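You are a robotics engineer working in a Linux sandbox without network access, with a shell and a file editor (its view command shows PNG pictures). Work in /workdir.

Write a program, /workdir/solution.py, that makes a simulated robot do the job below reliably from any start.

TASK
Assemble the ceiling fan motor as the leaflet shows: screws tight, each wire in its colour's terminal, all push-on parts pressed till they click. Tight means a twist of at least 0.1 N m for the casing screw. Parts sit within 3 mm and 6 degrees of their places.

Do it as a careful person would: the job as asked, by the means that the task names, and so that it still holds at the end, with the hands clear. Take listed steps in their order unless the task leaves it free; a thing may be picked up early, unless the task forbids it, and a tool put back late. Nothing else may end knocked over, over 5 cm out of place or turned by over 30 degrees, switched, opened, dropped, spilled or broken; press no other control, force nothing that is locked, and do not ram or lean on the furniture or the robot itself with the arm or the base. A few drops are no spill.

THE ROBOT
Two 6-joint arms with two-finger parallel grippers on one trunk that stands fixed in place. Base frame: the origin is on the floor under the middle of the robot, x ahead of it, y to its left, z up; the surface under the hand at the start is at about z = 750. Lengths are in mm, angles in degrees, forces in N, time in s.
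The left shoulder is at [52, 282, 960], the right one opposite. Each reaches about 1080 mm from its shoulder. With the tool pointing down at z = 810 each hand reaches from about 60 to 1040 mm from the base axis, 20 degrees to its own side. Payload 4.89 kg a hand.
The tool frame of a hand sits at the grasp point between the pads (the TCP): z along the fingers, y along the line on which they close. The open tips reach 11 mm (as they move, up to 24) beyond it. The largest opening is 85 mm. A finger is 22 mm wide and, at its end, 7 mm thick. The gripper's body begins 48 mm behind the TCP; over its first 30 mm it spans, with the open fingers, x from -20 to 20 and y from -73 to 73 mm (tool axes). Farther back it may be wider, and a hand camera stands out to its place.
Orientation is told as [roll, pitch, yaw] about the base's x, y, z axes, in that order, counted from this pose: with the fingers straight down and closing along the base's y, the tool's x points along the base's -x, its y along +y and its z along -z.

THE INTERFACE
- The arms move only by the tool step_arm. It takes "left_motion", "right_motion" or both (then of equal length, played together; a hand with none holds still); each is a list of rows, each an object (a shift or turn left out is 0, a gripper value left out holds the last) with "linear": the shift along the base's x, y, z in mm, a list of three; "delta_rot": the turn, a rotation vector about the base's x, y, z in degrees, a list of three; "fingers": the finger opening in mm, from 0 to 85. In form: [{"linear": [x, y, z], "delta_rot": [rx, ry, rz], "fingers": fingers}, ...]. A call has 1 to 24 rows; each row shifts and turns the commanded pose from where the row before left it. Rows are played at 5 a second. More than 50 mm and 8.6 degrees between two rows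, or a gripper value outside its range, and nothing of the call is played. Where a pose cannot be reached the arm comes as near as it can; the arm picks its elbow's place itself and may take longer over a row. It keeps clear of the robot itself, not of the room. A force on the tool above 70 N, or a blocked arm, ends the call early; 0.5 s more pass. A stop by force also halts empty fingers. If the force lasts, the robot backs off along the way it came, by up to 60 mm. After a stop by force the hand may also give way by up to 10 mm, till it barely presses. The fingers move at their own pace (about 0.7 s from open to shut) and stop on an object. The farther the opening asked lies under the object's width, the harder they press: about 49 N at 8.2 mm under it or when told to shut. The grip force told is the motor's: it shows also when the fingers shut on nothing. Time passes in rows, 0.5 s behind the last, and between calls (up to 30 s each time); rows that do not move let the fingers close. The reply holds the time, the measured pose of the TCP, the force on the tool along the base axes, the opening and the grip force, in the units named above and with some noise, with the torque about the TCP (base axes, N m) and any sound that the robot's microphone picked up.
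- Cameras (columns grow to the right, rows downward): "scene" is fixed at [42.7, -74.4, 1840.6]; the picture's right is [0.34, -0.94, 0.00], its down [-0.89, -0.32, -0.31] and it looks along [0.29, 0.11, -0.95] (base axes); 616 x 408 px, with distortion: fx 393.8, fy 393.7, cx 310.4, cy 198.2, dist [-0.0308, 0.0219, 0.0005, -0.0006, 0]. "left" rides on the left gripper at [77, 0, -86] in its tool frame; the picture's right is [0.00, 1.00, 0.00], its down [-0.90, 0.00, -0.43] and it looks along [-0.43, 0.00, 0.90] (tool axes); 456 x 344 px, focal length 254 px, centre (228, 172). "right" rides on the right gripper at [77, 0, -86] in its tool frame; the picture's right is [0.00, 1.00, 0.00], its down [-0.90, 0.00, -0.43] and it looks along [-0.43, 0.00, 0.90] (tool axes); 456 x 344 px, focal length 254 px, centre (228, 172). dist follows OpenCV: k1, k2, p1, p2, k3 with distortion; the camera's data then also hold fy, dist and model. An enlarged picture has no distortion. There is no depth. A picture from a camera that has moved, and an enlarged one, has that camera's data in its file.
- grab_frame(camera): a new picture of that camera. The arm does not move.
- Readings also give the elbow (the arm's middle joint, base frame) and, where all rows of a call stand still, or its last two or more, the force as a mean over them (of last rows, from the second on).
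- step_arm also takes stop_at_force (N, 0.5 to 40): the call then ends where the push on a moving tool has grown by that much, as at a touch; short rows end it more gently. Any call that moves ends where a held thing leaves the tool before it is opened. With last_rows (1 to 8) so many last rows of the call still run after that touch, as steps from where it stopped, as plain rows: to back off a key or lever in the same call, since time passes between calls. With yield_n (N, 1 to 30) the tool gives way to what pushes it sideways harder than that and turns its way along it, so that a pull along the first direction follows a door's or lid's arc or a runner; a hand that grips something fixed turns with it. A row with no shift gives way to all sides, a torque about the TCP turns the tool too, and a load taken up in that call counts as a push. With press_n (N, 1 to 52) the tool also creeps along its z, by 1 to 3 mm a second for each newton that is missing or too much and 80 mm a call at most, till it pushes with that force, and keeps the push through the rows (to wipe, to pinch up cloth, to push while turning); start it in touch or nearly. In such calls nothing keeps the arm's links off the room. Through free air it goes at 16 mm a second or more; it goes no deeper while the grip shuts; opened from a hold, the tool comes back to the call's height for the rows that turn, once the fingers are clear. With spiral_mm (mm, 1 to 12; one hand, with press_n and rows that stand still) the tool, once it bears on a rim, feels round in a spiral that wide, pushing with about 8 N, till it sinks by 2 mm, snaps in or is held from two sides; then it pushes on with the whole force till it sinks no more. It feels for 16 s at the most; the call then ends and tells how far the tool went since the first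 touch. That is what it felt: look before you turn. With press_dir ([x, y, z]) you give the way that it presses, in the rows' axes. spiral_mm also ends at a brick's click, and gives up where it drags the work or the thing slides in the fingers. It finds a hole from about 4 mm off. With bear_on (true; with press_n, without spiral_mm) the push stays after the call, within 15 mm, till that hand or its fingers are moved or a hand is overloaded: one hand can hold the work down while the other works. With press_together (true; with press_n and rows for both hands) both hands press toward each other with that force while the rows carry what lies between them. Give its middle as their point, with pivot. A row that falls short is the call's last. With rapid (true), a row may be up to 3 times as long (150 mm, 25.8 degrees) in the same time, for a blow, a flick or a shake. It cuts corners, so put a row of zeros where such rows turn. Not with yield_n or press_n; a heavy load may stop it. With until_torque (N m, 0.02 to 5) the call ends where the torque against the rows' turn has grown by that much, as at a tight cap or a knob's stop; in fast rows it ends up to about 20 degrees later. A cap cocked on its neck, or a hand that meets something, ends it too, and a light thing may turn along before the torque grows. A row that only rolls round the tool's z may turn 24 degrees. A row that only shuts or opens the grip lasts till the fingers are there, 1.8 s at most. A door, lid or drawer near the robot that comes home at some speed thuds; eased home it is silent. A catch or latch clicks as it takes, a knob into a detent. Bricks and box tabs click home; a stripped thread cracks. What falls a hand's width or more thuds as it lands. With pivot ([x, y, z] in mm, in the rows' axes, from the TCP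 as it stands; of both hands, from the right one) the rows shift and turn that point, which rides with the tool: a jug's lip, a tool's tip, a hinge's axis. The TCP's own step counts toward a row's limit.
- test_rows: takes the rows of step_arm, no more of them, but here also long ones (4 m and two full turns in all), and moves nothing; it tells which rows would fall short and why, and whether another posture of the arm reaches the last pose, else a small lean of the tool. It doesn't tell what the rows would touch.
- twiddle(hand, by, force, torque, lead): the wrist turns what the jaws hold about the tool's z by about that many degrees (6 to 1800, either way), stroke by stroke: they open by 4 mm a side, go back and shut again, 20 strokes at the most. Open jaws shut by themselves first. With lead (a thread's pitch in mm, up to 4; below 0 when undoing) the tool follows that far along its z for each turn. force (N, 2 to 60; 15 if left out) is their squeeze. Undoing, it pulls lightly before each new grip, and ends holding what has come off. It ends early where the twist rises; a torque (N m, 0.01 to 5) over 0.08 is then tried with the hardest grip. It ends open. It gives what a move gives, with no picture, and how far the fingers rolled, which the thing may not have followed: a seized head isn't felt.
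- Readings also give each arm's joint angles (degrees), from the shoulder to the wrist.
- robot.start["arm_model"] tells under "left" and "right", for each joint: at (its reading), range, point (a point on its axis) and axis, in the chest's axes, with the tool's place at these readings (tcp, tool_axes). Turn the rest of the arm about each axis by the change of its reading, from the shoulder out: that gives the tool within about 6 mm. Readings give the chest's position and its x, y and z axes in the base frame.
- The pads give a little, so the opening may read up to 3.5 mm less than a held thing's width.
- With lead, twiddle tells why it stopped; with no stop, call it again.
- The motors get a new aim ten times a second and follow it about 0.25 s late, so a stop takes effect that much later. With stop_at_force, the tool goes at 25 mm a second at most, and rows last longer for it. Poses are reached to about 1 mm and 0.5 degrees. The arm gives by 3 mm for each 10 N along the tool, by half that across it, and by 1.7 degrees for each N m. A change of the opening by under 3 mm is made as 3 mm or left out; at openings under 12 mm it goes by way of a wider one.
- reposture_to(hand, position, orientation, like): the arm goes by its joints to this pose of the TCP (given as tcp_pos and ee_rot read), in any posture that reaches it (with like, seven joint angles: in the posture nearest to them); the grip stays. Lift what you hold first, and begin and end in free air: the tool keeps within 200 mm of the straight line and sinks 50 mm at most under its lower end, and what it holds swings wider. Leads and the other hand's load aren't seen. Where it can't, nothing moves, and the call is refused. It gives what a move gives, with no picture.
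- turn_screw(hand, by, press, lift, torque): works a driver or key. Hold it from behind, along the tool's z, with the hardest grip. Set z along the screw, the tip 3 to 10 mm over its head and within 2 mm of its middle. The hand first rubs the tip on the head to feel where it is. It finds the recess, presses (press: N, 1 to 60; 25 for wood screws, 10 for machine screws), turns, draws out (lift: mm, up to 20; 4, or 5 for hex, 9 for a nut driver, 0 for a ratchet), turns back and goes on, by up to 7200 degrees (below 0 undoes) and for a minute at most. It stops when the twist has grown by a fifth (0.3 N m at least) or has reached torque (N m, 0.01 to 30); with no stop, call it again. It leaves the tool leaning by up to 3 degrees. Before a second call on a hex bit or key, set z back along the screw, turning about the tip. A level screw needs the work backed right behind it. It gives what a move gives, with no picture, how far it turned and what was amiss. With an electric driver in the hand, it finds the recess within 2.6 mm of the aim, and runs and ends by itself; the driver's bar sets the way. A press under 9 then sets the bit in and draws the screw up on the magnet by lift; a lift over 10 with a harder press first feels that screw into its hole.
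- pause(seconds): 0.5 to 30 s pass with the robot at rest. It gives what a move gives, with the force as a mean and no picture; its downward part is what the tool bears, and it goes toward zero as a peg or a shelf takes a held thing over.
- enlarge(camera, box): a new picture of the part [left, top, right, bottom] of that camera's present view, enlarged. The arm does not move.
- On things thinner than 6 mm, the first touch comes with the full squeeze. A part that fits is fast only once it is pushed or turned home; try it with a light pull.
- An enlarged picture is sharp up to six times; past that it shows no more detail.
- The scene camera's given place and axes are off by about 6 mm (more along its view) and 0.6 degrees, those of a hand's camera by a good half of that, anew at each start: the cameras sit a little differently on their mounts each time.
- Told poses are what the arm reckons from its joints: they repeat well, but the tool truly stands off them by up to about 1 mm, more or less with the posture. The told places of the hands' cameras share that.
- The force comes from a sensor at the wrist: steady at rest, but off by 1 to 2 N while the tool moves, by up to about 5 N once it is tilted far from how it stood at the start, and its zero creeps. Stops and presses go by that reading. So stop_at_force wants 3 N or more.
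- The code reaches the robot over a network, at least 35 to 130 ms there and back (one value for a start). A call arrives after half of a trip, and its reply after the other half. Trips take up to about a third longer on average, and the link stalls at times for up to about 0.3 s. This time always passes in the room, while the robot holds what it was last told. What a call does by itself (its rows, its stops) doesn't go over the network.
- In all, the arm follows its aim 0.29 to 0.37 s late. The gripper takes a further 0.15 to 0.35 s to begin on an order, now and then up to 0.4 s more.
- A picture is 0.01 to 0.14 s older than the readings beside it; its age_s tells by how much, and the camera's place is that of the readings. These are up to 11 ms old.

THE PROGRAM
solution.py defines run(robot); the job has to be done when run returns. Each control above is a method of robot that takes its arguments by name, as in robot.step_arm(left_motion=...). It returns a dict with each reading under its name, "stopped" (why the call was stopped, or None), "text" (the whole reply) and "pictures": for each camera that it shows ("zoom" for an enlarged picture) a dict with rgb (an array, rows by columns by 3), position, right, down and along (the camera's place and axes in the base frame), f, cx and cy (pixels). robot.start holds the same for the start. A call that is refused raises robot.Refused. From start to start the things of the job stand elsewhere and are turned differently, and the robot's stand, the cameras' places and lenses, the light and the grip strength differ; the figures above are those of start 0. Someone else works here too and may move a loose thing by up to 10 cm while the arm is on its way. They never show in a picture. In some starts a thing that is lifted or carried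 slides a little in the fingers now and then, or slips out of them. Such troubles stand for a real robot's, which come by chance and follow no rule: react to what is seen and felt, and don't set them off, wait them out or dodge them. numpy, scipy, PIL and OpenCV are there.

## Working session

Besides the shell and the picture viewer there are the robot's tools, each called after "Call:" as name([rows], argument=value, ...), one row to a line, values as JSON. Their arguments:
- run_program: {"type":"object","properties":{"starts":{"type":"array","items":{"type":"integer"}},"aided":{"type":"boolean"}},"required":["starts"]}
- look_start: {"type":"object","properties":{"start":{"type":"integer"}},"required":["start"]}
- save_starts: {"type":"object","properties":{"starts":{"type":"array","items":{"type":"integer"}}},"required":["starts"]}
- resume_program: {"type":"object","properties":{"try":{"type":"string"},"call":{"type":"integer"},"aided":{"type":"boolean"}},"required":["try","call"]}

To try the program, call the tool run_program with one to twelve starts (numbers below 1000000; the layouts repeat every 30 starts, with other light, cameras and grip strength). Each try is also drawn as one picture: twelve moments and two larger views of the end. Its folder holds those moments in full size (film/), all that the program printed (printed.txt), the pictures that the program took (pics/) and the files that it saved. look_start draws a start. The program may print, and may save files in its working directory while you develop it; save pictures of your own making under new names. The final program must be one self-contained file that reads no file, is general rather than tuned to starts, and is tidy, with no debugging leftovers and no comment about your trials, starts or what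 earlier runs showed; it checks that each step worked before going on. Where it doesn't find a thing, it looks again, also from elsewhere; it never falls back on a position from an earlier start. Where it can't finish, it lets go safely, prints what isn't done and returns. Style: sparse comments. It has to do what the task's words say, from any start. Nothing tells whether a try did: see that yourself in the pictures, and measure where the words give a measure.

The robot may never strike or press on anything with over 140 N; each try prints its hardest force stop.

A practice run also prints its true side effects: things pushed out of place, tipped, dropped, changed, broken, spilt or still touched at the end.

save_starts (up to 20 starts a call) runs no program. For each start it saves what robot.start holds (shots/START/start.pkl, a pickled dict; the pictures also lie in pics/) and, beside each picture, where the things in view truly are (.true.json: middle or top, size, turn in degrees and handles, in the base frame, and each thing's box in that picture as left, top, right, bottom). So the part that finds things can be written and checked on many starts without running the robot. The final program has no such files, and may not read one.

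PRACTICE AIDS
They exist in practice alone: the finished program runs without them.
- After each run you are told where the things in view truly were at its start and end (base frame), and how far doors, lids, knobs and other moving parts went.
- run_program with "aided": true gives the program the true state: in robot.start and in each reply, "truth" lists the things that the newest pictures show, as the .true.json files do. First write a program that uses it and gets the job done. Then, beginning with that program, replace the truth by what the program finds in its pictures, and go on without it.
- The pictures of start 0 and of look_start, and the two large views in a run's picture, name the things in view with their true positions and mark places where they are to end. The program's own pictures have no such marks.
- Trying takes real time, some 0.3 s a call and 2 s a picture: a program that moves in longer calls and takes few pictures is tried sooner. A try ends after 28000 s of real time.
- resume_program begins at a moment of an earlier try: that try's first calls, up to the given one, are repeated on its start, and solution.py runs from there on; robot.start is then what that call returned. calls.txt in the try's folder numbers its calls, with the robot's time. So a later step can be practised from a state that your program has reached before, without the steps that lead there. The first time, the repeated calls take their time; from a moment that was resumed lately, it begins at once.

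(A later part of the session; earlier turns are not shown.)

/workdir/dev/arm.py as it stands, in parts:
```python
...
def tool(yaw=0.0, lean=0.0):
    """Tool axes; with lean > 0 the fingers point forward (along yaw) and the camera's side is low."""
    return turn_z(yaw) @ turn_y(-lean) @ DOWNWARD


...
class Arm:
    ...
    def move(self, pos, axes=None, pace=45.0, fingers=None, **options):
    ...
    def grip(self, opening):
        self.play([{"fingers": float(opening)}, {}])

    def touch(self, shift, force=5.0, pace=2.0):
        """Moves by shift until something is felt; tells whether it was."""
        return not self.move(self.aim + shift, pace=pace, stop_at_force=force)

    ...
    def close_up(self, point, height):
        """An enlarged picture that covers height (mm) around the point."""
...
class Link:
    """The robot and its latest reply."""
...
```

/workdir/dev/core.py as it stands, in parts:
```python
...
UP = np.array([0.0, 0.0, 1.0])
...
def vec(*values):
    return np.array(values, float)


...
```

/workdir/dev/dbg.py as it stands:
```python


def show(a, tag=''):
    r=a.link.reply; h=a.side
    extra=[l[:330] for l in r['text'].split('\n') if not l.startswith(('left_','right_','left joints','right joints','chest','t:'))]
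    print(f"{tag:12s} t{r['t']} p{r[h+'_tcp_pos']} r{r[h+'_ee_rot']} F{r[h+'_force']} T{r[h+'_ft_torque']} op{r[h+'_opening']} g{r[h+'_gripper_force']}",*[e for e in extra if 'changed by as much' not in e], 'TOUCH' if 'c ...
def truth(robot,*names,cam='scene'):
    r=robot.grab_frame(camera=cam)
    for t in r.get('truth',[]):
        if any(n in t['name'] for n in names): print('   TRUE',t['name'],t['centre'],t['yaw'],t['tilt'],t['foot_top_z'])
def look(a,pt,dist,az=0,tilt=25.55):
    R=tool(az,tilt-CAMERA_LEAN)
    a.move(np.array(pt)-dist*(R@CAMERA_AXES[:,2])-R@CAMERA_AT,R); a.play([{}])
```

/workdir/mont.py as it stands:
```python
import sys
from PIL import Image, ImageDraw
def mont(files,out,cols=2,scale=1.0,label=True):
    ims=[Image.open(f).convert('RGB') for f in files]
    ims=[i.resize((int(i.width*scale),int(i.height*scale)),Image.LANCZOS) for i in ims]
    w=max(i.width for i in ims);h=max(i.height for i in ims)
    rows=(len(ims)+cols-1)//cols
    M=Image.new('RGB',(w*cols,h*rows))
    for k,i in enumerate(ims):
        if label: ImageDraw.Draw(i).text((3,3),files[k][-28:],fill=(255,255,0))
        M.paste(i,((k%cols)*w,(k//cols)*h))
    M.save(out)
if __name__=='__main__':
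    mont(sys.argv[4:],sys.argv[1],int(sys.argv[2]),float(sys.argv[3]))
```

```bash
cd /workdir; sed -E 's/ T\[[^]]*\]//' runs/009*/printed.txt | cut -c1-230 | head -60;  python3 mont.py m.png 5 0.8 runs/009*/pics/*zoom.png runs/009*/pics/[1-9]*left.png
```

```text
grip         t9.6 p[313.1, 455.0, 797.7] r[-0.1, 0.0, 0.0] F[0.2, 0.5, 0.1] op31.9 g48.9 
lift         t10.7 p[313.8, 455.5, 849.8] r[-0.1, 0.0, 0.0] F[-0.1, 0.3, -0.8] op31.9 g49.0 
touch        t17.1 p[463.9, 110.6, 798.7] r[-0.1, 0.0, 0.0] F[0.1, 0.2, 0.2] op31.9 g49.7 TOUCH
press10      t18.9 p[463.9, 110.6, 796.3] r[0.0, 0.0, 0.0] F[-2.3, -2.1, 9.7] op31.9 g48.2 
press20      t20.8 p[463.9, 110.6, 796.3] r[0.0, -0.1, 0.0] F[-4.3, -4.5, 20.9] op31.9 g48.3 
press30      t22.7 p[463.9, 110.7, 796.3] r[0.0, -0.1, 0.0] F[-6.5, -6.5, 29.8] op31.9 g48.7 
unload       t24.6 p[463.9, 110.6, 796.4] r[-0.1, 0.0, 0.0] F[-0.5, -0.4, 2.9] op31.9 g48.4 
   TRUE red-sealed bearing [465.0, 111.0, 773.0] -90.0 0 [768.0, 778.0]
touch        t31.9 p[464.5, 110.1, 802.2] r[0.0, 0.0, 0.0] F[0.0, 0.2, 0.9] op0.0 g39.4 TOUCH
press15      t33.8 p[464.7, 110.3, 802.0] r[0.0, -0.1, 0.0] F[-2.6, -2.6, 14.1] op0.0 g38.3 
press30      t35.7 p[464.2, 109.9, 801.0] r[-0.1, -0.1, 0.0] F[-6.2, -6.3, 29.9] op0.0 g39.3 heard: snap 
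press45      t37.6 p[464.3, 109.9, 801.0] r[-0.1, -0.1, 0.0] F[-9.3, -9.6, 45.8] op0.0 g38.5 
press52      t39.5 p[464.3, 110.0, 800.9] r[-0.1, -0.1, -0.1] F[-10.9, -11.3, 52.4] op0.0 g39.1 
unload       t41.3 p[464.4, 110.0, 801.0] r[0.0, 0.0, 0.0] F[-0.1, 0.0, 0.6] op0.0 g38.2 
rotor touch  t55.9 p[464.1, 42.5, 809.3] r[0.6, 0.2, 0.1] F[-0.5, -0.4, -4.5] op12.4 g48.6 TOUCH
rotor top    t62.9 p[463.3, 41.9, 821.1] r[0.2, 0.0, 0.1] F[-0.1, -0.3, 1.0] op0.0 g36.8 TOUCH
press30      t64.8 p[464.1, 41.8, 820.4] r[0.3, -0.4, 0.1] F[-3.6, -4.0, 27.7] op0.0 g39.5 
press52      t66.7 p[464.2, 41.9, 820.3] r[0.4, -0.4, 0.1] F[-8.7, -9.0, 53.7] op0.0 g38.8 
unload       t68.6 p[463.5, 42.1, 820.8] r[0.2, 0.0, 0.1] F[-0.5, -0.2, 2.4] op0.0 g37.2 
   TRUE fan rotor [464.0, 112.0, 790.0] -90.0 3 [773.0, 806.0]
   TRUE red-sealed bearing [464.0, 113.0, 777.0] -90.0 3 [771.0, 784.0]
stator touch t83.0 p[464.7, 109.9, 886.6] r[0.1, 0.0, 0.1] F[-0.3, 0.6, -8.8] op16.1 g49.5 TOUCH
   TRUE wound stator [464.0, 110.0, 843.0] -174.0 0 [782.0, 903.0]
press15      t84.9 p[464.9, 109.9, 886.6] r[0.2, 0.0, 0.1] F[-1.4, 1.0, 5.1] op16.1 g49.2 
press30      t86.8 p[465.2, 110.2, 886.5] r[0.2, -0.2, 0.1] F[-2.1, -0.1, 17.2] op16.1 g48.3 
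unload       t88.7 p[464.4, 109.7, 886.6] r[0.2, 0.0, 0.1] F[-0.4, 0.4, -9.1] op16.1 g49.5 
   TRUE wound stator [462.0, 111.0, 834.0] -171.0 3 [768.0, 899.0]
shaft top    t96.8 p[464.3, 109.9, 918.4] r[-0.3, -0.2, 0.1] F[-0.6, 0.1, 0.8] op0.0 g35.3 TOUCH
press30      t98.6 p[465.3, 110.8, 918.4] r[0.3, -0.5, 0.1] F[-2.9, -1.3, 30.8] op0.0 g35.8 
press52      t100.5 p[466.0, 111.9, 918.3] r[0.9, -0.7, 0.1] F[-3.3, -2.2, 53.4] op0.0 g39.0 
unload       t102.4 p[464.3, 110.0, 918.5] r[-0.3, -0.2, 0.1] F[-0.2, 0.3, 2.7] op0.0 g35.0 
   TRUE wound stator [462.0, 111.0, 834.0] -171.0 3 [768.0, 899.0]
grip spacer  t110.5 p[264.3, 417.7, 796.5] r[-0.3, -0.2, 0.1] F[-0.5, -0.5, 0.8] op22.9 g48.7 
spacer down  t116.7 p[464.1, 110.0, 928.4] r[-0.4, -0.2, 0.1] F[0.3, 0.4, 1.3] op22.9 g49.0 TOUCH
   TRUE brass spacer [464.0, 110.0, 903.0] 110.0 0 [894.0, 911.0]
open         t118.2 p[464.1, 110.0, 928.4] r[-0.4, -0.2, 0.1] F[0.1, 0.1, 0.5] op35.6 g0.0 
   TRUE brass spacer [506.0, 61.0, 808.0] -71.0 3 [798.0, 817.0]
grip casing  t132.4 p[511.8, 459.2, 819.6] r[-0.2, 0.0, 12.8] F[-0.5, 0.4, -0.1] op42.8 g48.2 
lift         t133.8 p[511.7, 459.3, 964.8] r[-0.2, -0.1, 12.8] F[-0.7, 0.3, -4.4] op42.8 g48.8 
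   TRUE upper fan casing [463.0, 110.0, 929.0] 150.0 0 [907.0, 951.0]
casing down  t144.9 p[464.3, 109.5, 863.7] r[-0.4, -0.2, 0.0] F[-0.9, -0.5, -2.5] op42.8 g48.7 TOUCH
   TRUE upper fan casing [465.0, 109.0, 828.0] 150.0 4 [796.0, 860.0]
press15      t146.8 p[464.4, 109.2, 862.8] r[-0.2, -0.2, 0.0] F[-1.8, -1.9, 10.5] op42.8 g48.8 
press30      t148.7 p[465.0, 108.5, 862.1] r[-0.2, -0.3, 0.0] F[-5.1, 0.0, 25.3] op42.8 g48.1 
unload       t150.6 p[463.9, 110.2, 863.0] r[-0.4, -0.1, -0.1] F[-1.8, -1.2, -1.9] op42.8 g48.8 
   TRUE wound stator [463.0, 110.0, 834.0] -171.0 3 [768.0, 899.0]
   TRUE brass spacer [508.0, 61.0, 809.0] -71.0 20 [796.0, 821.0]
   TRUE upper fan casing [465.0, 110.0, 827.0] 150.0 4 [795.0, 860.0]
grip blue    t177.5 p[313.7, 384.8, 797.8] r[0.0, 0.3, 0.0] F[-0.7, -0.3, 0.3] op34.7 g48.6 
blue down    t184.2 p[464.5, 110.0, 921.8] r[0.0, 0.3, 0.0] F[-1.1, 0.1, 0.4] op34.7 g48.6 TOUCH
   TRUE blue-sealed bearing [465.0, 110.0, 900.0] -90.0 0 [894.0, 905.0]
press10      t186.1 p[465.0, 110.3, 921.4] r[0.0, 0.3, 0.0] F[-2.1, -1.5, 10.6] op34.7 g49.2 
press20      t188.0 p[465.4, 109.4, 916.4] r[-0.1, 0.2, 0.0] F[-0.8, -2.4, 11.4] op35.3 g48.8 
press30      t189.9 p[465.9, 109.5, 912.7] r[-0.2, -0.2, 0.1] F[-0.6, -4.9, 26.3] op34.7 g48.8 
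unload       t191.8 p[464.8, 108.9, 912.2] r[-0.1, 0.2, 0.0] F[0.3, -0.8, 0.4] op34.7 g49.5 
blue top     t197.1 p[465.5, 108.9, 929.8] r[0.1, 0.1, 0.0] F[-0.5, -1.3, 1.2] op19.2 g2.1 TOUCH
press15      t199.0 p[465.9, 109.9, 929.3] r[0.4, 0.0, 0.0] F[-1.0, -1.9, 14.8] op20.1 g2.9 
press30      t200.9 p[466.8, 110.5, 928.6] r[0.9, -0.1, -0.1] F[-2.1, -2.0, 30.9] op20.8 g6.3 
press45      t202.8 p[466.9, 110.6, 926.3] r[0.5, 0.0, -0.1] F[-1.7, -2.9, 44.7] op21.7 g19.2 
press52      t204.7 p[467.4, 111.1, 925.7] r[0.6, -0.1, -0.1] F[-1.6, -2.3, 50.3] op22.3 g21.8 
```

View /workdir/m.png

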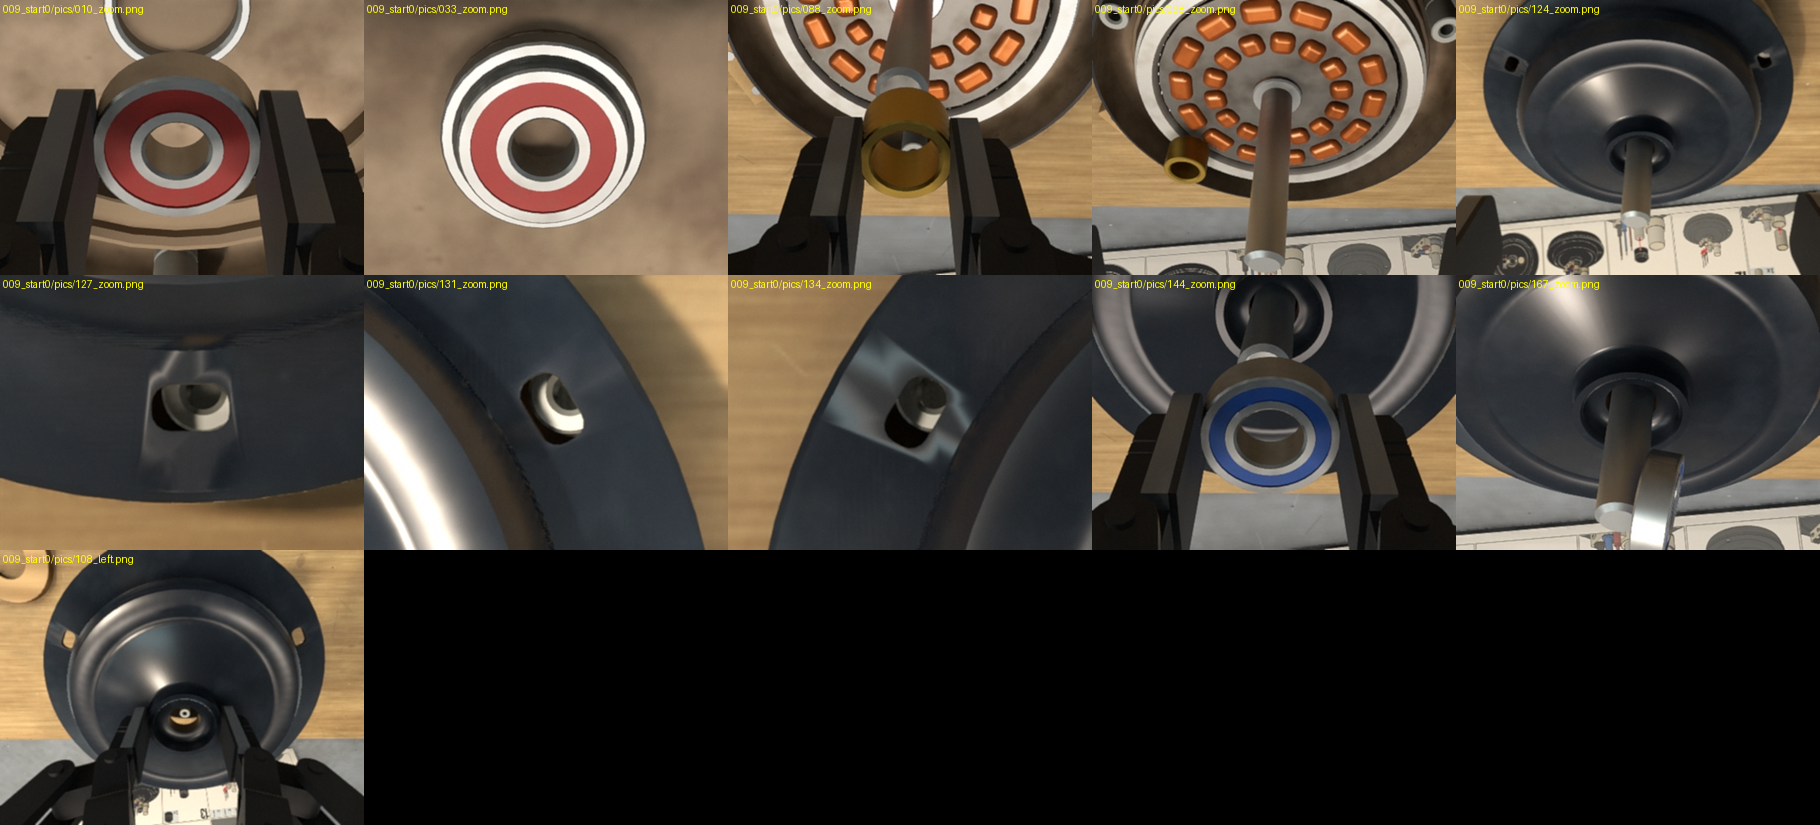

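```bash
cd /workdir; sed -n 20,46p runs/009*/calls.txt | tr '\n' ';'; cat > dev/e6.py <<'E'
def run(robot):
    k=Link(robot); L=Arm(k,'left'); R=Arm(k,'right')
    C=vec(464.2,110,0)
    def tr(tag):
        r=robot.grab_frame(camera='left')
        print(tag,[(t['name'][:9],t['centre'],t['tilt']) for t in r['truth'] if 'lower' in t['name'] or 'rotor' in t['name'] or 'red-' in t['name']])
    look(L,C+[0,30,780],330,-90,70); show(L)
    tr('start'); L.close_up(C+[0,0,780],170)
    P=vec(524,-105,783)
    G=vec(0,-68,0)
    R.move(P+G+90*UP,tool(),fingers=35)
    R.move(P+G+(24.4-11)*UP,pace=20); R.grip(0)
    R.move(P+G+80*UP,pace=20)
    R.move(C+G+[0,0,863]); tr('over')
    R.move(C+G+[0,0,820],pace=15); tr('820'); show(R)
    R.touch(-25*UP,pace=1); show(R,'rotor touch'); tr('touch')
    R.grip(22); show(R); tr('open')
    R.move(C+G+[0,0,830]);show(R);tr('up');R.grip(0); tr('shut');R.touch(-25*UP,pace=1); show(R,'rotor top'); tr('top'); L.close_up(C+[0,0,780],170)
E
cat dev/core.py dev/arm.py dev/dbg.py dev/e6.py > solution.py
```

```text
20 31.9 s step_arm;21 33.8 s step_arm;22 35.7 s step_arm;23 37.6 s step_arm;24 39.5 s step_arm;25 41.3 s step_arm;26 42.4 s step_arm;27 42.5 s enlarge;28 44.5 s step_arm;29 46.0 s step_arm;30 47.7 s step_arm;31 49.2 s step_arm;32 51.0 s step_arm;33 52.3 s step_arm;34 55.9 s step_arm;35 57.4 s step_arm;36 58.3 s step_arm;37 59.9 s step_arm;38 62.9 s step_arm;39 64.8 s step_arm;40 66.7 s step_arm;41 68.6 s step_arm;42 69.9 s step_arm;43 70.0 s grab_frame;44 71.7 s step_arm;45 73.5 s step_arm;46 75.4 s step_arm;
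```

Call:
resume_program(try="009_start0", call=27, aided=true)

```text
start 0: the program ran to its end; ended at 70 s after 23 calls; force stops 0; side effects: fan rotor is still touched; picture: runs/010_start0/film.png
truly, at the start (base frame, mm): fan rotor middle [524.0, -105.0, 773.0], turned -90.0 degrees; wound stator middle [339.0, -105.0, 828.0], turned -177.0 degrees; brass spacer middle [264.0, 418.0, 770.0], turned 114.0 degrees; upper fan casing middle [512.0, 459.0, 784.0], turned 163.0 degrees; stop collar middle [314.0, 260.0, 775.0], turned -90.0 degrees; red-sealed bearing middle [314.0, 455.0, 775.0], turned -90.0 degrees; blue-sealed bearing middle [314.0, 385.0, 775.0], turned -90.0 degrees; casing screw middle [489.0, 263.0, 766.0], turned -8.0 degrees; nylon terminal holder middle [280.0, 50.0, 771.0], turned -142.0 degrees; running capacitor middle [295.0, -254.0, 775.0], turned -116.0 degrees; red wire tail middle [474.0, -220.0, 798.0], turned -90.0 degrees; black wire tail middle [429.0, -220.0, 798.0], turned -90.0 degrees; rubber shaft cap middle [601.0, -279.0, 770.0], turned 44.0 degrees; fan leaflet middle [788.0, 123.0, 883.0], turned -80.0 degrees; lower fan casing middle [464.0, 110.0, 777.0], turned -90.0 degrees; fan job board middle [444.0, 110.0, 763.0], turned -90.0 degrees
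truly, at the end (base frame, mm): fan rotor middle [464.0, 110.0, 785.0], turned -90.0 degrees; wound stator middle [339.0, -105.0, 828.0], turned -177.0 degrees; brass spacer middle [264.0, 418.0, 770.0], turned 114.0 degrees; upper fan casing middle [512.0, 459.0, 784.0], turned 163.0 degrees; stop collar middle [314.0, 260.0, 775.0], turned -90.0 degrees; red-sealed bearing middle [465.0, 110.0, 772.0], turned -90.0 degrees; blue-sealed bearing middle [314.0, 385.0, 775.0], turned -90.0 degrees; casing screw middle [360.0, 352.0, 766.0], turned -37.0 degrees; casing screw middle [489.0, 263.0, 766.0], turned -8.0 degrees; nylon terminal holder middle [280.0, 50.0, 771.0], turned -142.0 degrees; running capacitor middle [295.0, -254.0, 775.0], turned -116.0 degrees; blue wire tail middle [384.0, -220.0, 798.0], turned -90.0 degrees; black wire tail middle [429.0, -220.0, 798.0], turned -90.0 degrees; rubber shaft cap middle [601.0, -279.0, 770.0], turned 44.0 degrees; lower fan casing middle [465.0, 110.0, 777.0], turned -90.0 degrees; fan job board middle [444.0, 110.0, 763.0], turned -90.0 degrees
             t46.6 p[464.6, 335.4, 885.2] r[0.2, -44.4, -90.1] F[1.4, 1.3, -3.5] T[-0.44, 0.13, -0.17] op85.2 g0.1 
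start [('fan rotor', [524.0, -105.0, 773.0], 0), ('red-seale', [465.0, 110.0, 772.0], 0), ('lower fan', [465.0, 110.0, 777.0], 0)]
over [('fan rotor', [465.0, 109.0, 837.0], 2), ('red-seale', [465.0, 110.0, 772.0], 0), ('lower fan', [465.0, 110.0, 777.0], 0)]
820 [('fan rotor', [464.0, 110.0, 794.0], 2), ('red-seale', [465.0, 110.0, 772.0], 0), ('lower fan', [465.0, 110.0, 777.0], 0)]
             t58.5 p[463.9, 42.1, 820.1] r[-0.3, 0.1, 0.1] F[0.2, 0.0, -5.2] T[-0.35, 0.03, 0.02] op12.4 g49.1 
rotor touch  t62.3 p[464.0, 42.0, 809.1] r[0.3, 0.1, 0.1] F[0.1, -0.5, -2.8] T[-0.02, -0.02, -0.02] op12.4 g48.6 TOUCH
touch [('fan rotor', [464.0, 110.0, 785.0], 0), ('red-seale', [465.0, 110.0, 772.0], 0), ('lower fan', [465.0, 110.0, 777.0], 0)]
             t63.9 p[463.8, 42.0, 808.8] r[0.0, -0.1, 0.0] F[0.3, 0.0, -0.1] T[-0.02, 0.05, 0.02] op22.0 g0.1 
open [('fan rotor', [464.0, 110.0, 785.0], 0), ('red-seale', [465.0, 110.0, 772.0], 0), ('lower fan', [465.0, 110.0, 777.0], 0)]
             t64.8 p[463.8, 42.2, 829.7] r[-0.1, 0.1, 0.0] F[-0.4, 0.1, -0.1] T[-0.02, -0.05, -0.01] op22.0 g0.1 
up [('fan rotor', [464.0, 110.0, 785.0], 0), ('red-seale', [465.0, 110.0, 772.0], 0), ('lower fan', [465.0, 110.0, 777.0], 0)]
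shut [('fan rotor', [464.0, 110.0, 785.0], 0), ('red-seale', [465.0, 110.0, 772.0], 0), ('lower fan', [465.0, 110.0, 777.0], 0)]
rotor top    t69.9 p[464.3, 42.7, 819.1] r[-0.1, 0.2, 0.0] F[-0.3, -0.4, 1.4] T[0.06, -0.05, 0.01] op0.0 g38.9 TOUCH
top [('fan rotor', [464.0, 110.0, 785.0], 0), ('red-seale', [465.0, 110.0, 772.0], 0), ('lower fan', [465.0, 110.0, 777.0], 0)]
```

```bash
cd /workdir; cat > dev/e6.py <<'E'
def run(robot):
    k=Link(robot); L=Arm(k,'left'); R=Arm(k,'right')
    C=vec(464.2,110,0)
    def tr(tag):
        r=robot.grab_frame(camera='right')
        print(tag,[(t['name'][:9],t['centre'],t['tilt']) for t in r['truth'] if 'lower' in t['name'] or 'rotor' in t['name'] or 'red-' in t['name']])
    show(R);tr('now')
    look(L,C+[0,30,780],330,-90,70); L.close_up(C+[0,0,780],170)
E
cat dev/core.py dev/arm.py dev/dbg.py dev/e6.py > solution.py
```

```text
(no output)
```

Call:
resume_program(try="009_start0", call=35, aided=true)

```text
start 0: the program ran to its end; ended at 61 s after 4 calls; force stops 0; side effects: fan base is still touched; picture: runs/011_start0/film.png
truly, at the start (base frame, mm): fan rotor middle [524.0, -105.0, 773.0], turned -90.0 degrees; wound stator middle [339.0, -105.0, 828.0], turned -177.0 degrees; brass spacer middle [264.0, 418.0, 770.0], turned 114.0 degrees; upper fan casing middle [512.0, 459.0, 784.0], turned 163.0 degrees; stop collar middle [314.0, 260.0, 775.0], turned -90.0 degrees; red-sealed bearing middle [314.0, 455.0, 775.0], turned -90.0 degrees; blue-sealed bearing middle [314.0, 385.0, 775.0], turned -90.0 degrees; casing screw middle [489.0, 263.0, 766.0], turned -8.0 degrees; nylon terminal holder middle [280.0, 50.0, 771.0], turned -142.0 degrees; running capacitor middle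 [295.0, -254.0, 775.0], turned -116.0 degrees; red wire tail middle [474.0, -220.0, 798.0], turned -90.0 degrees; black wire tail middle [429.0, -220.0, 798.0], turned -90.0 degrees; rubber shaft cap middle [601.0, -279.0, 770.0], turned 44.0 degrees; fan leaflet middle [788.0, 123.0, 883.0], turned -80.0 degrees; lower fan casing middle [464.0, 110.0, 777.0], turned -90.0 degrees; fan job board middle [444.0, 110.0, 763.0], turned -90.0 degrees
truly, at the end (base frame, mm): fan rotor middle [463.0, 111.0, 790.0], turned -90.0 degrees; wound stator middle [339.0, -105.0, 828.0], turned -177.0 degrees; brass spacer middle [264.0, 418.0, 770.0], turned 114.0 degrees; upper fan casing middle [512.0, 459.0, 784.0], turned 163.0 degrees; stop collar middle [314.0, 260.0, 775.0], turned -90.0 degrees; red-sealed bearing middle [464.0, 113.0, 777.0], turned -90.0 degrees; blue-sealed bearing middle [314.0, 385.0, 775.0], turned -90.0 degrees; casing screw middle [489.0, 263.0, 766.0], turned -8.0 degrees; nylon terminal holder middle [280.0, 50.0, 771.0], turned -142.0 degrees; running capacitor middle [295.0, -254.0, 775.0], turned -117.0 degrees; blue wire tail middle [384.0, -220.0, 798.0], turned -90.0 degrees; black wire tail middle [429.0, -220.0, 798.0], turned -90.0 degrees; rubber shaft cap middle [601.0, -279.0, 770.0], turned 44.0 degrees; lower fan casing middle [464.0, 113.0, 783.0], turned -90.0 degrees; fan job board middle [444.0, 110.0, 763.0], turned -90.0 degrees; fan leaflet middle [788.0, 123.0, 883.0], turned -80.0 degrees
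             t57.4 p[463.2, 43.0, 809.9] r[0.2, 0.0, 0.1] F[-0.1, 2.7, 1.4] T[-0.04, -0.02, 0.02] op22.0 g0.1 
now [('fan rotor', [463.0, 111.0, 790.0], 3), ('red-seale', [464.0, 113.0, 777.0], 3), ('lower fan', [464.0, 113.0, 783.0], 3)]
```

Call:
resume_program(try="009_start0", call=37, aided=true)

```text
start 0: the program ran to its end; ended at 64 s after 4 calls; force stops 0; side effects: none; picture: runs/012_start0/film.png
truly, at the start (base frame, mm): fan rotor middle [524.0, -105.0, 773.0], turned -90.0 degrees; wound stator middle [339.0, -105.0, 828.0], turned -177.0 degrees; brass spacer middle [264.0, 418.0, 770.0], turned 114.0 degrees; upper fan casing middle [512.0, 459.0, 784.0], turned 163.0 degrees; stop collar middle [314.0, 260.0, 775.0], turned -90.0 degrees; red-sealed bearing middle [314.0, 455.0, 775.0], turned -90.0 degrees; blue-sealed bearing middle [314.0, 385.0, 775.0], turned -90.0 degrees; casing screw middle [489.0, 263.0, 766.0], turned -8.0 degrees; nylon terminal holder middle [280.0, 50.0, 771.0], turned -142.0 degrees; running capacitor middle [295.0, -254.0, 775.0], turned -116.0 degrees; red wire tail middle [474.0, -220.0, 798.0], turned -90.0 degrees; black wire tail middle [429.0, -220.0, 798.0], turned -90.0 degrees; rubber shaft cap middle [601.0, -279.0, 770.0], turned 44.0 degrees; fan leaflet middle [788.0, 123.0, 883.0], turned -80.0 degrees; lower fan casing middle [464.0, 110.0, 777.0], turned -90.0 degrees; fan job board middle [444.0, 110.0, 763.0], turned -90.0 degrees
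truly, at the end (base frame, mm): fan rotor middle [463.0, 111.0, 790.0], turned -90.0 degrees; wound stator middle [339.0, -105.0, 828.0], turned -177.0 degrees; brass spacer middle [264.0, 418.0, 770.0], turned 114.0 degrees; upper fan casing middle [512.0, 459.0, 784.0], turned 163.0 degrees; stop collar middle [314.0, 260.0, 775.0], turned -90.0 degrees; red-sealed bearing middle [464.0, 113.0, 777.0], turned -90.0 degrees; blue-sealed bearing middle [314.0, 385.0, 775.0], turned -90.0 degrees; casing screw middle [489.0, 263.0, 766.0], turned -8.0 degrees; nylon terminal holder middle [280.0, 50.0, 771.0], turned -142.0 degrees; running capacitor middle [295.0, -254.0, 775.0], turned -117.0 degrees; blue wire tail middle [384.0, -220.0, 798.0], turned -90.0 degrees; black wire tail middle [429.0, -220.0, 798.0], turned -90.0 degrees; rubber shaft cap middle [601.0, -279.0, 770.0], turned 44.0 degrees; lower fan casing middle [464.0, 113.0, 783.0], turned -90.0 degrees; fan job board middle [444.0, 110.0, 763.0], turned -90.0 degrees; fan leaflet middle [788.0, 123.0, 883.0], turned -80.0 degrees
             t59.9 p[463.2, 41.9, 829.6] r[0.2, 0.0, 0.1] F[-0.1, 0.0, -0.3] T[-0.01, -0.02, -0.02] op0.0 g36.6 
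now [('fan rotor', [463.0, 111.0, 790.0], 3), ('red-seale', [464.0, 113.0, 777.0], 3), ('lower fan', [464.0, 113.0, 783.0], 3)]
```

```bash
cd /workdir; python3 mont.py m.png 3 1 runs/010*/pics/*zoom.png runs/011*/pics/*zoom.png runs/012*/pics/*zoom.png runs/011*/pics/*right.png 
```

```text
(no output)
```

View /workdir/m.png

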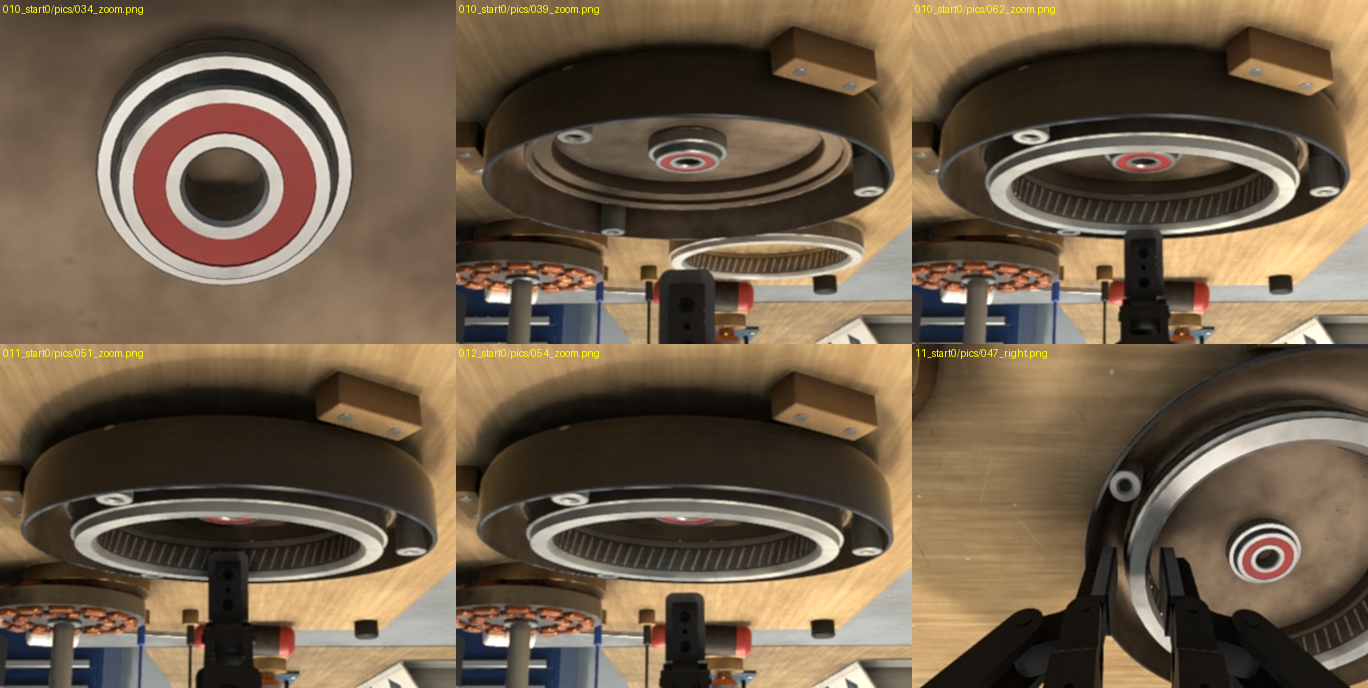

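Call:
resume_program(try="009_start0", call=34, aided=true)

```text
start 0: the program ran to its end; ended at 60 s after 4 calls; force stops 0; side effects: fan rotor is still touched; picture: runs/013_start0/film.png
truly, at the start (base frame, mm): fan rotor middle [524.0, -105.0, 773.0], turned -90.0 degrees; wound stator middle [339.0, -105.0, 828.0], turned -177.0 degrees; brass spacer middle [264.0, 418.0, 770.0], turned 114.0 degrees; upper fan casing middle [512.0, 459.0, 784.0], turned 163.0 degrees; stop collar middle [314.0, 260.0, 775.0], turned -90.0 degrees; red-sealed bearing middle [314.0, 455.0, 775.0], turned -90.0 degrees; blue-sealed bearing middle [314.0, 385.0, 775.0], turned -90.0 degrees; casing screw middle [489.0, 263.0, 766.0], turned -8.0 degrees; nylon terminal holder middle [280.0, 50.0, 771.0], turned -142.0 degrees; running capacitor middle [295.0, -254.0, 775.0], turned -116.0 degrees; red wire tail middle [474.0, -220.0, 798.0], turned -90.0 degrees; black wire tail middle [429.0, -220.0, 798.0], turned -90.0 degrees; rubber shaft cap middle [601.0, -279.0, 770.0], turned 44.0 degrees; fan leaflet middle [788.0, 123.0, 883.0], turned -80.0 degrees; lower fan casing middle [464.0, 110.0, 777.0], turned -90.0 degrees; fan job board middle [444.0, 110.0, 763.0], turned -90.0 degrees
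truly, at the end (base frame, mm): fan rotor middle [463.0, 110.0, 793.0], turned -90.0 degrees; wound stator middle [339.0, -105.0, 828.0], turned -177.0 degrees; brass spacer middle [264.0, 418.0, 770.0], turned 114.0 degrees; upper fan casing middle [512.0, 459.0, 784.0], turned 163.0 degrees; stop collar middle [314.0, 260.0, 775.0], turned -90.0 degrees; red-sealed bearing middle [464.0, 114.0, 777.0], turned -90.0 degrees; blue-sealed bearing middle [314.0, 385.0, 775.0], turned -90.0 degrees; casing screw middle [489.0, 263.0, 766.0], turned -8.0 degrees; nylon terminal holder middle [280.0, 50.0, 771.0], turned -142.0 degrees; running capacitor middle [295.0, -254.0, 775.0], turned -117.0 degrees; blue wire tail middle [384.0, -220.0, 798.0], turned -90.0 degrees; black wire tail middle [429.0, -220.0, 798.0], turned -90.0 degrees; rubber shaft cap middle [601.0, -279.0, 770.0], turned 44.0 degrees; lower fan casing middle [463.0, 114.0, 783.0], turned -90.0 degrees; fan job board middle [444.0, 110.0, 763.0], turned -90.0 degrees; fan leaflet middle [788.0, 123.0, 883.0], turned -80.0 degrees
             t55.9 p[464.2, 42.6, 809.2] r[0.6, 0.2, 0.1] F[-0.5, -0.4, -4.5] T[-0.2, -0.04, 0.03] op12.4 g48.3 TOUCH
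now [('fan rotor', [464.0, 111.0, 793.0], 1), ('red-seale', [464.0, 114.0, 777.0], 3), ('lower fan', [463.0, 114.0, 783.0], 3)]
```

Call:
resume_program(try="009_start0", call=33, aided=true)

```text
start 0: the program ran to its end; ended at 56 s after 4 calls; force stops 0; side effects: none; picture: runs/014_start0/film.png
truly, at the start (base frame, mm): fan rotor middle [524.0, -105.0, 773.0], turned -90.0 degrees; wound stator middle [339.0, -105.0, 828.0], turned -177.0 degrees; brass spacer middle [264.0, 418.0, 770.0], turned 114.0 degrees; upper fan casing middle [512.0, 459.0, 784.0], turned 163.0 degrees; stop collar middle [314.0, 260.0, 775.0], turned -90.0 degrees; red-sealed bearing middle [314.0, 455.0, 775.0], turned -90.0 degrees; blue-sealed bearing middle [314.0, 385.0, 775.0], turned -90.0 degrees; casing screw middle [489.0, 263.0, 766.0], turned -8.0 degrees; nylon terminal holder middle [280.0, 50.0, 771.0], turned -142.0 degrees; running capacitor middle [295.0, -254.0, 775.0], turned -116.0 degrees; red wire tail middle [474.0, -220.0, 798.0], turned -90.0 degrees; black wire tail middle [429.0, -220.0, 798.0], turned -90.0 degrees; rubber shaft cap middle [601.0, -279.0, 770.0], turned 44.0 degrees; fan leaflet middle [788.0, 123.0, 883.0], turned -80.0 degrees; lower fan casing middle [464.0, 110.0, 777.0], turned -90.0 degrees; fan job board middle [444.0, 110.0, 763.0], turned -90.0 degrees
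truly, at the end (base frame, mm): fan rotor middle [523.0, -108.0, 773.0], turned -89.0 degrees; wound stator middle [339.0, -105.0, 828.0], turned -177.0 degrees; brass spacer middle [264.0, 418.0, 770.0], turned 114.0 degrees; upper fan casing middle [512.0, 459.0, 784.0], turned 163.0 degrees; stop collar middle [314.0, 260.0, 775.0], turned -90.0 degrees; red-sealed bearing middle [465.0, 110.0, 772.0], turned -90.0 degrees; blue-sealed bearing middle [314.0, 385.0, 775.0], turned -90.0 degrees; casing screw middle [489.0, 263.0, 766.0], turned -8.0 degrees; nylon terminal holder middle [280.0, 50.0, 771.0], turned -142.0 degrees; running capacitor middle [295.0, -254.0, 775.0], turned -116.0 degrees; blue wire tail middle [384.0, -220.0, 798.0], turned -90.0 degrees; black wire tail middle [429.0, -220.0, 798.0], turned -90.0 degrees; rubber shaft cap middle [601.0, -279.0, 770.0], turned 44.0 degrees; lower fan casing middle [465.0, 110.0, 777.0], turned -90.0 degrees; fan job board middle [444.0, 110.0, 763.0], turned -90.0 degrees; fan leaflet middle [788.0, 123.0, 883.0], turned -80.0 degrees
             t52.1 p[462.7, 42.7, 818.5] r[0.0, 0.1, 0.0] F[-0.2, 0.2, 0.1] T[-0.05, -0.05, 0.01] op0.0 g37.9 
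now [('fan rotor', [523.0, -108.0, 773.0], 0), ('red-seale', [465.0, 110.0, 772.0], 0), ('lower fan', [465.0, 110.0, 777.0], 0)]
```

```bash
cd /workdir; ls . dev runs; sed -n 26,40p runs/014*/calls.txt | tr '\n' ';'; echo; sed -n 26,40p runs/013*/calls.txt | tr '\n' ';'; ls runs/014*/film runs/013*/film
```

```text
.:
dev
m.png
m2.png
mont.py
pics
runs
shots
solution.py
start0
zm.py

dev:
arm.py
core.py
dbg.py
e1.py
e2.py
e3.py
e4.py
e5.py
e6.py
lib0.py
t1.py
util.py

runs:
002_start0
003_start7
004_start7
005_start0
006_start0
007_start0
008_start0
009_start0
010_start0
011_start0
012_start0
013_start0
014_start0
26 42.4 s step_arm;27 42.5 s enlarge;28 44.5 s step_arm;29 46.0 s step_arm;30 47.7 s step_arm;31 49.0 s step_arm;32 50.8 s step_arm;33 52.1 s step_arm;34 52.2 s grab_frame;35 55.2 s step_arm;36 56.1 s step_arm;37 56.2 s enlarge;
26 42.4 s step_arm;27 42.5 s enlarge;28 44.5 s step_arm;29 46.0 s step_arm;30 47.7 s step_arm;31 49.2 s step_arm;32 51.0 s step_arm;33 52.3 s step_arm;34 55.9 s step_arm;35 55.9 s grab_frame;36 59.0 s step_arm;37 59.9 s step_arm;38 60.0 s enlarge;runs/013_start0/film:
00_42s.png
01_42s.png
02_48s.png
03_48s.png
04_48s.png
05_48s.png
06_56s.png
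07_56s.png
08_56s.png
09_56s.png
10_60s.png
11_60s.png

runs/014_start0/film:
00_42s.png
01_42s.png
02_48s.png
03_48s.png
04_48s.png
05_48s.png
06_55s.png
07_55s.png
08_55s.png
09_55s.png
10_56s.png
11_56s.png
```

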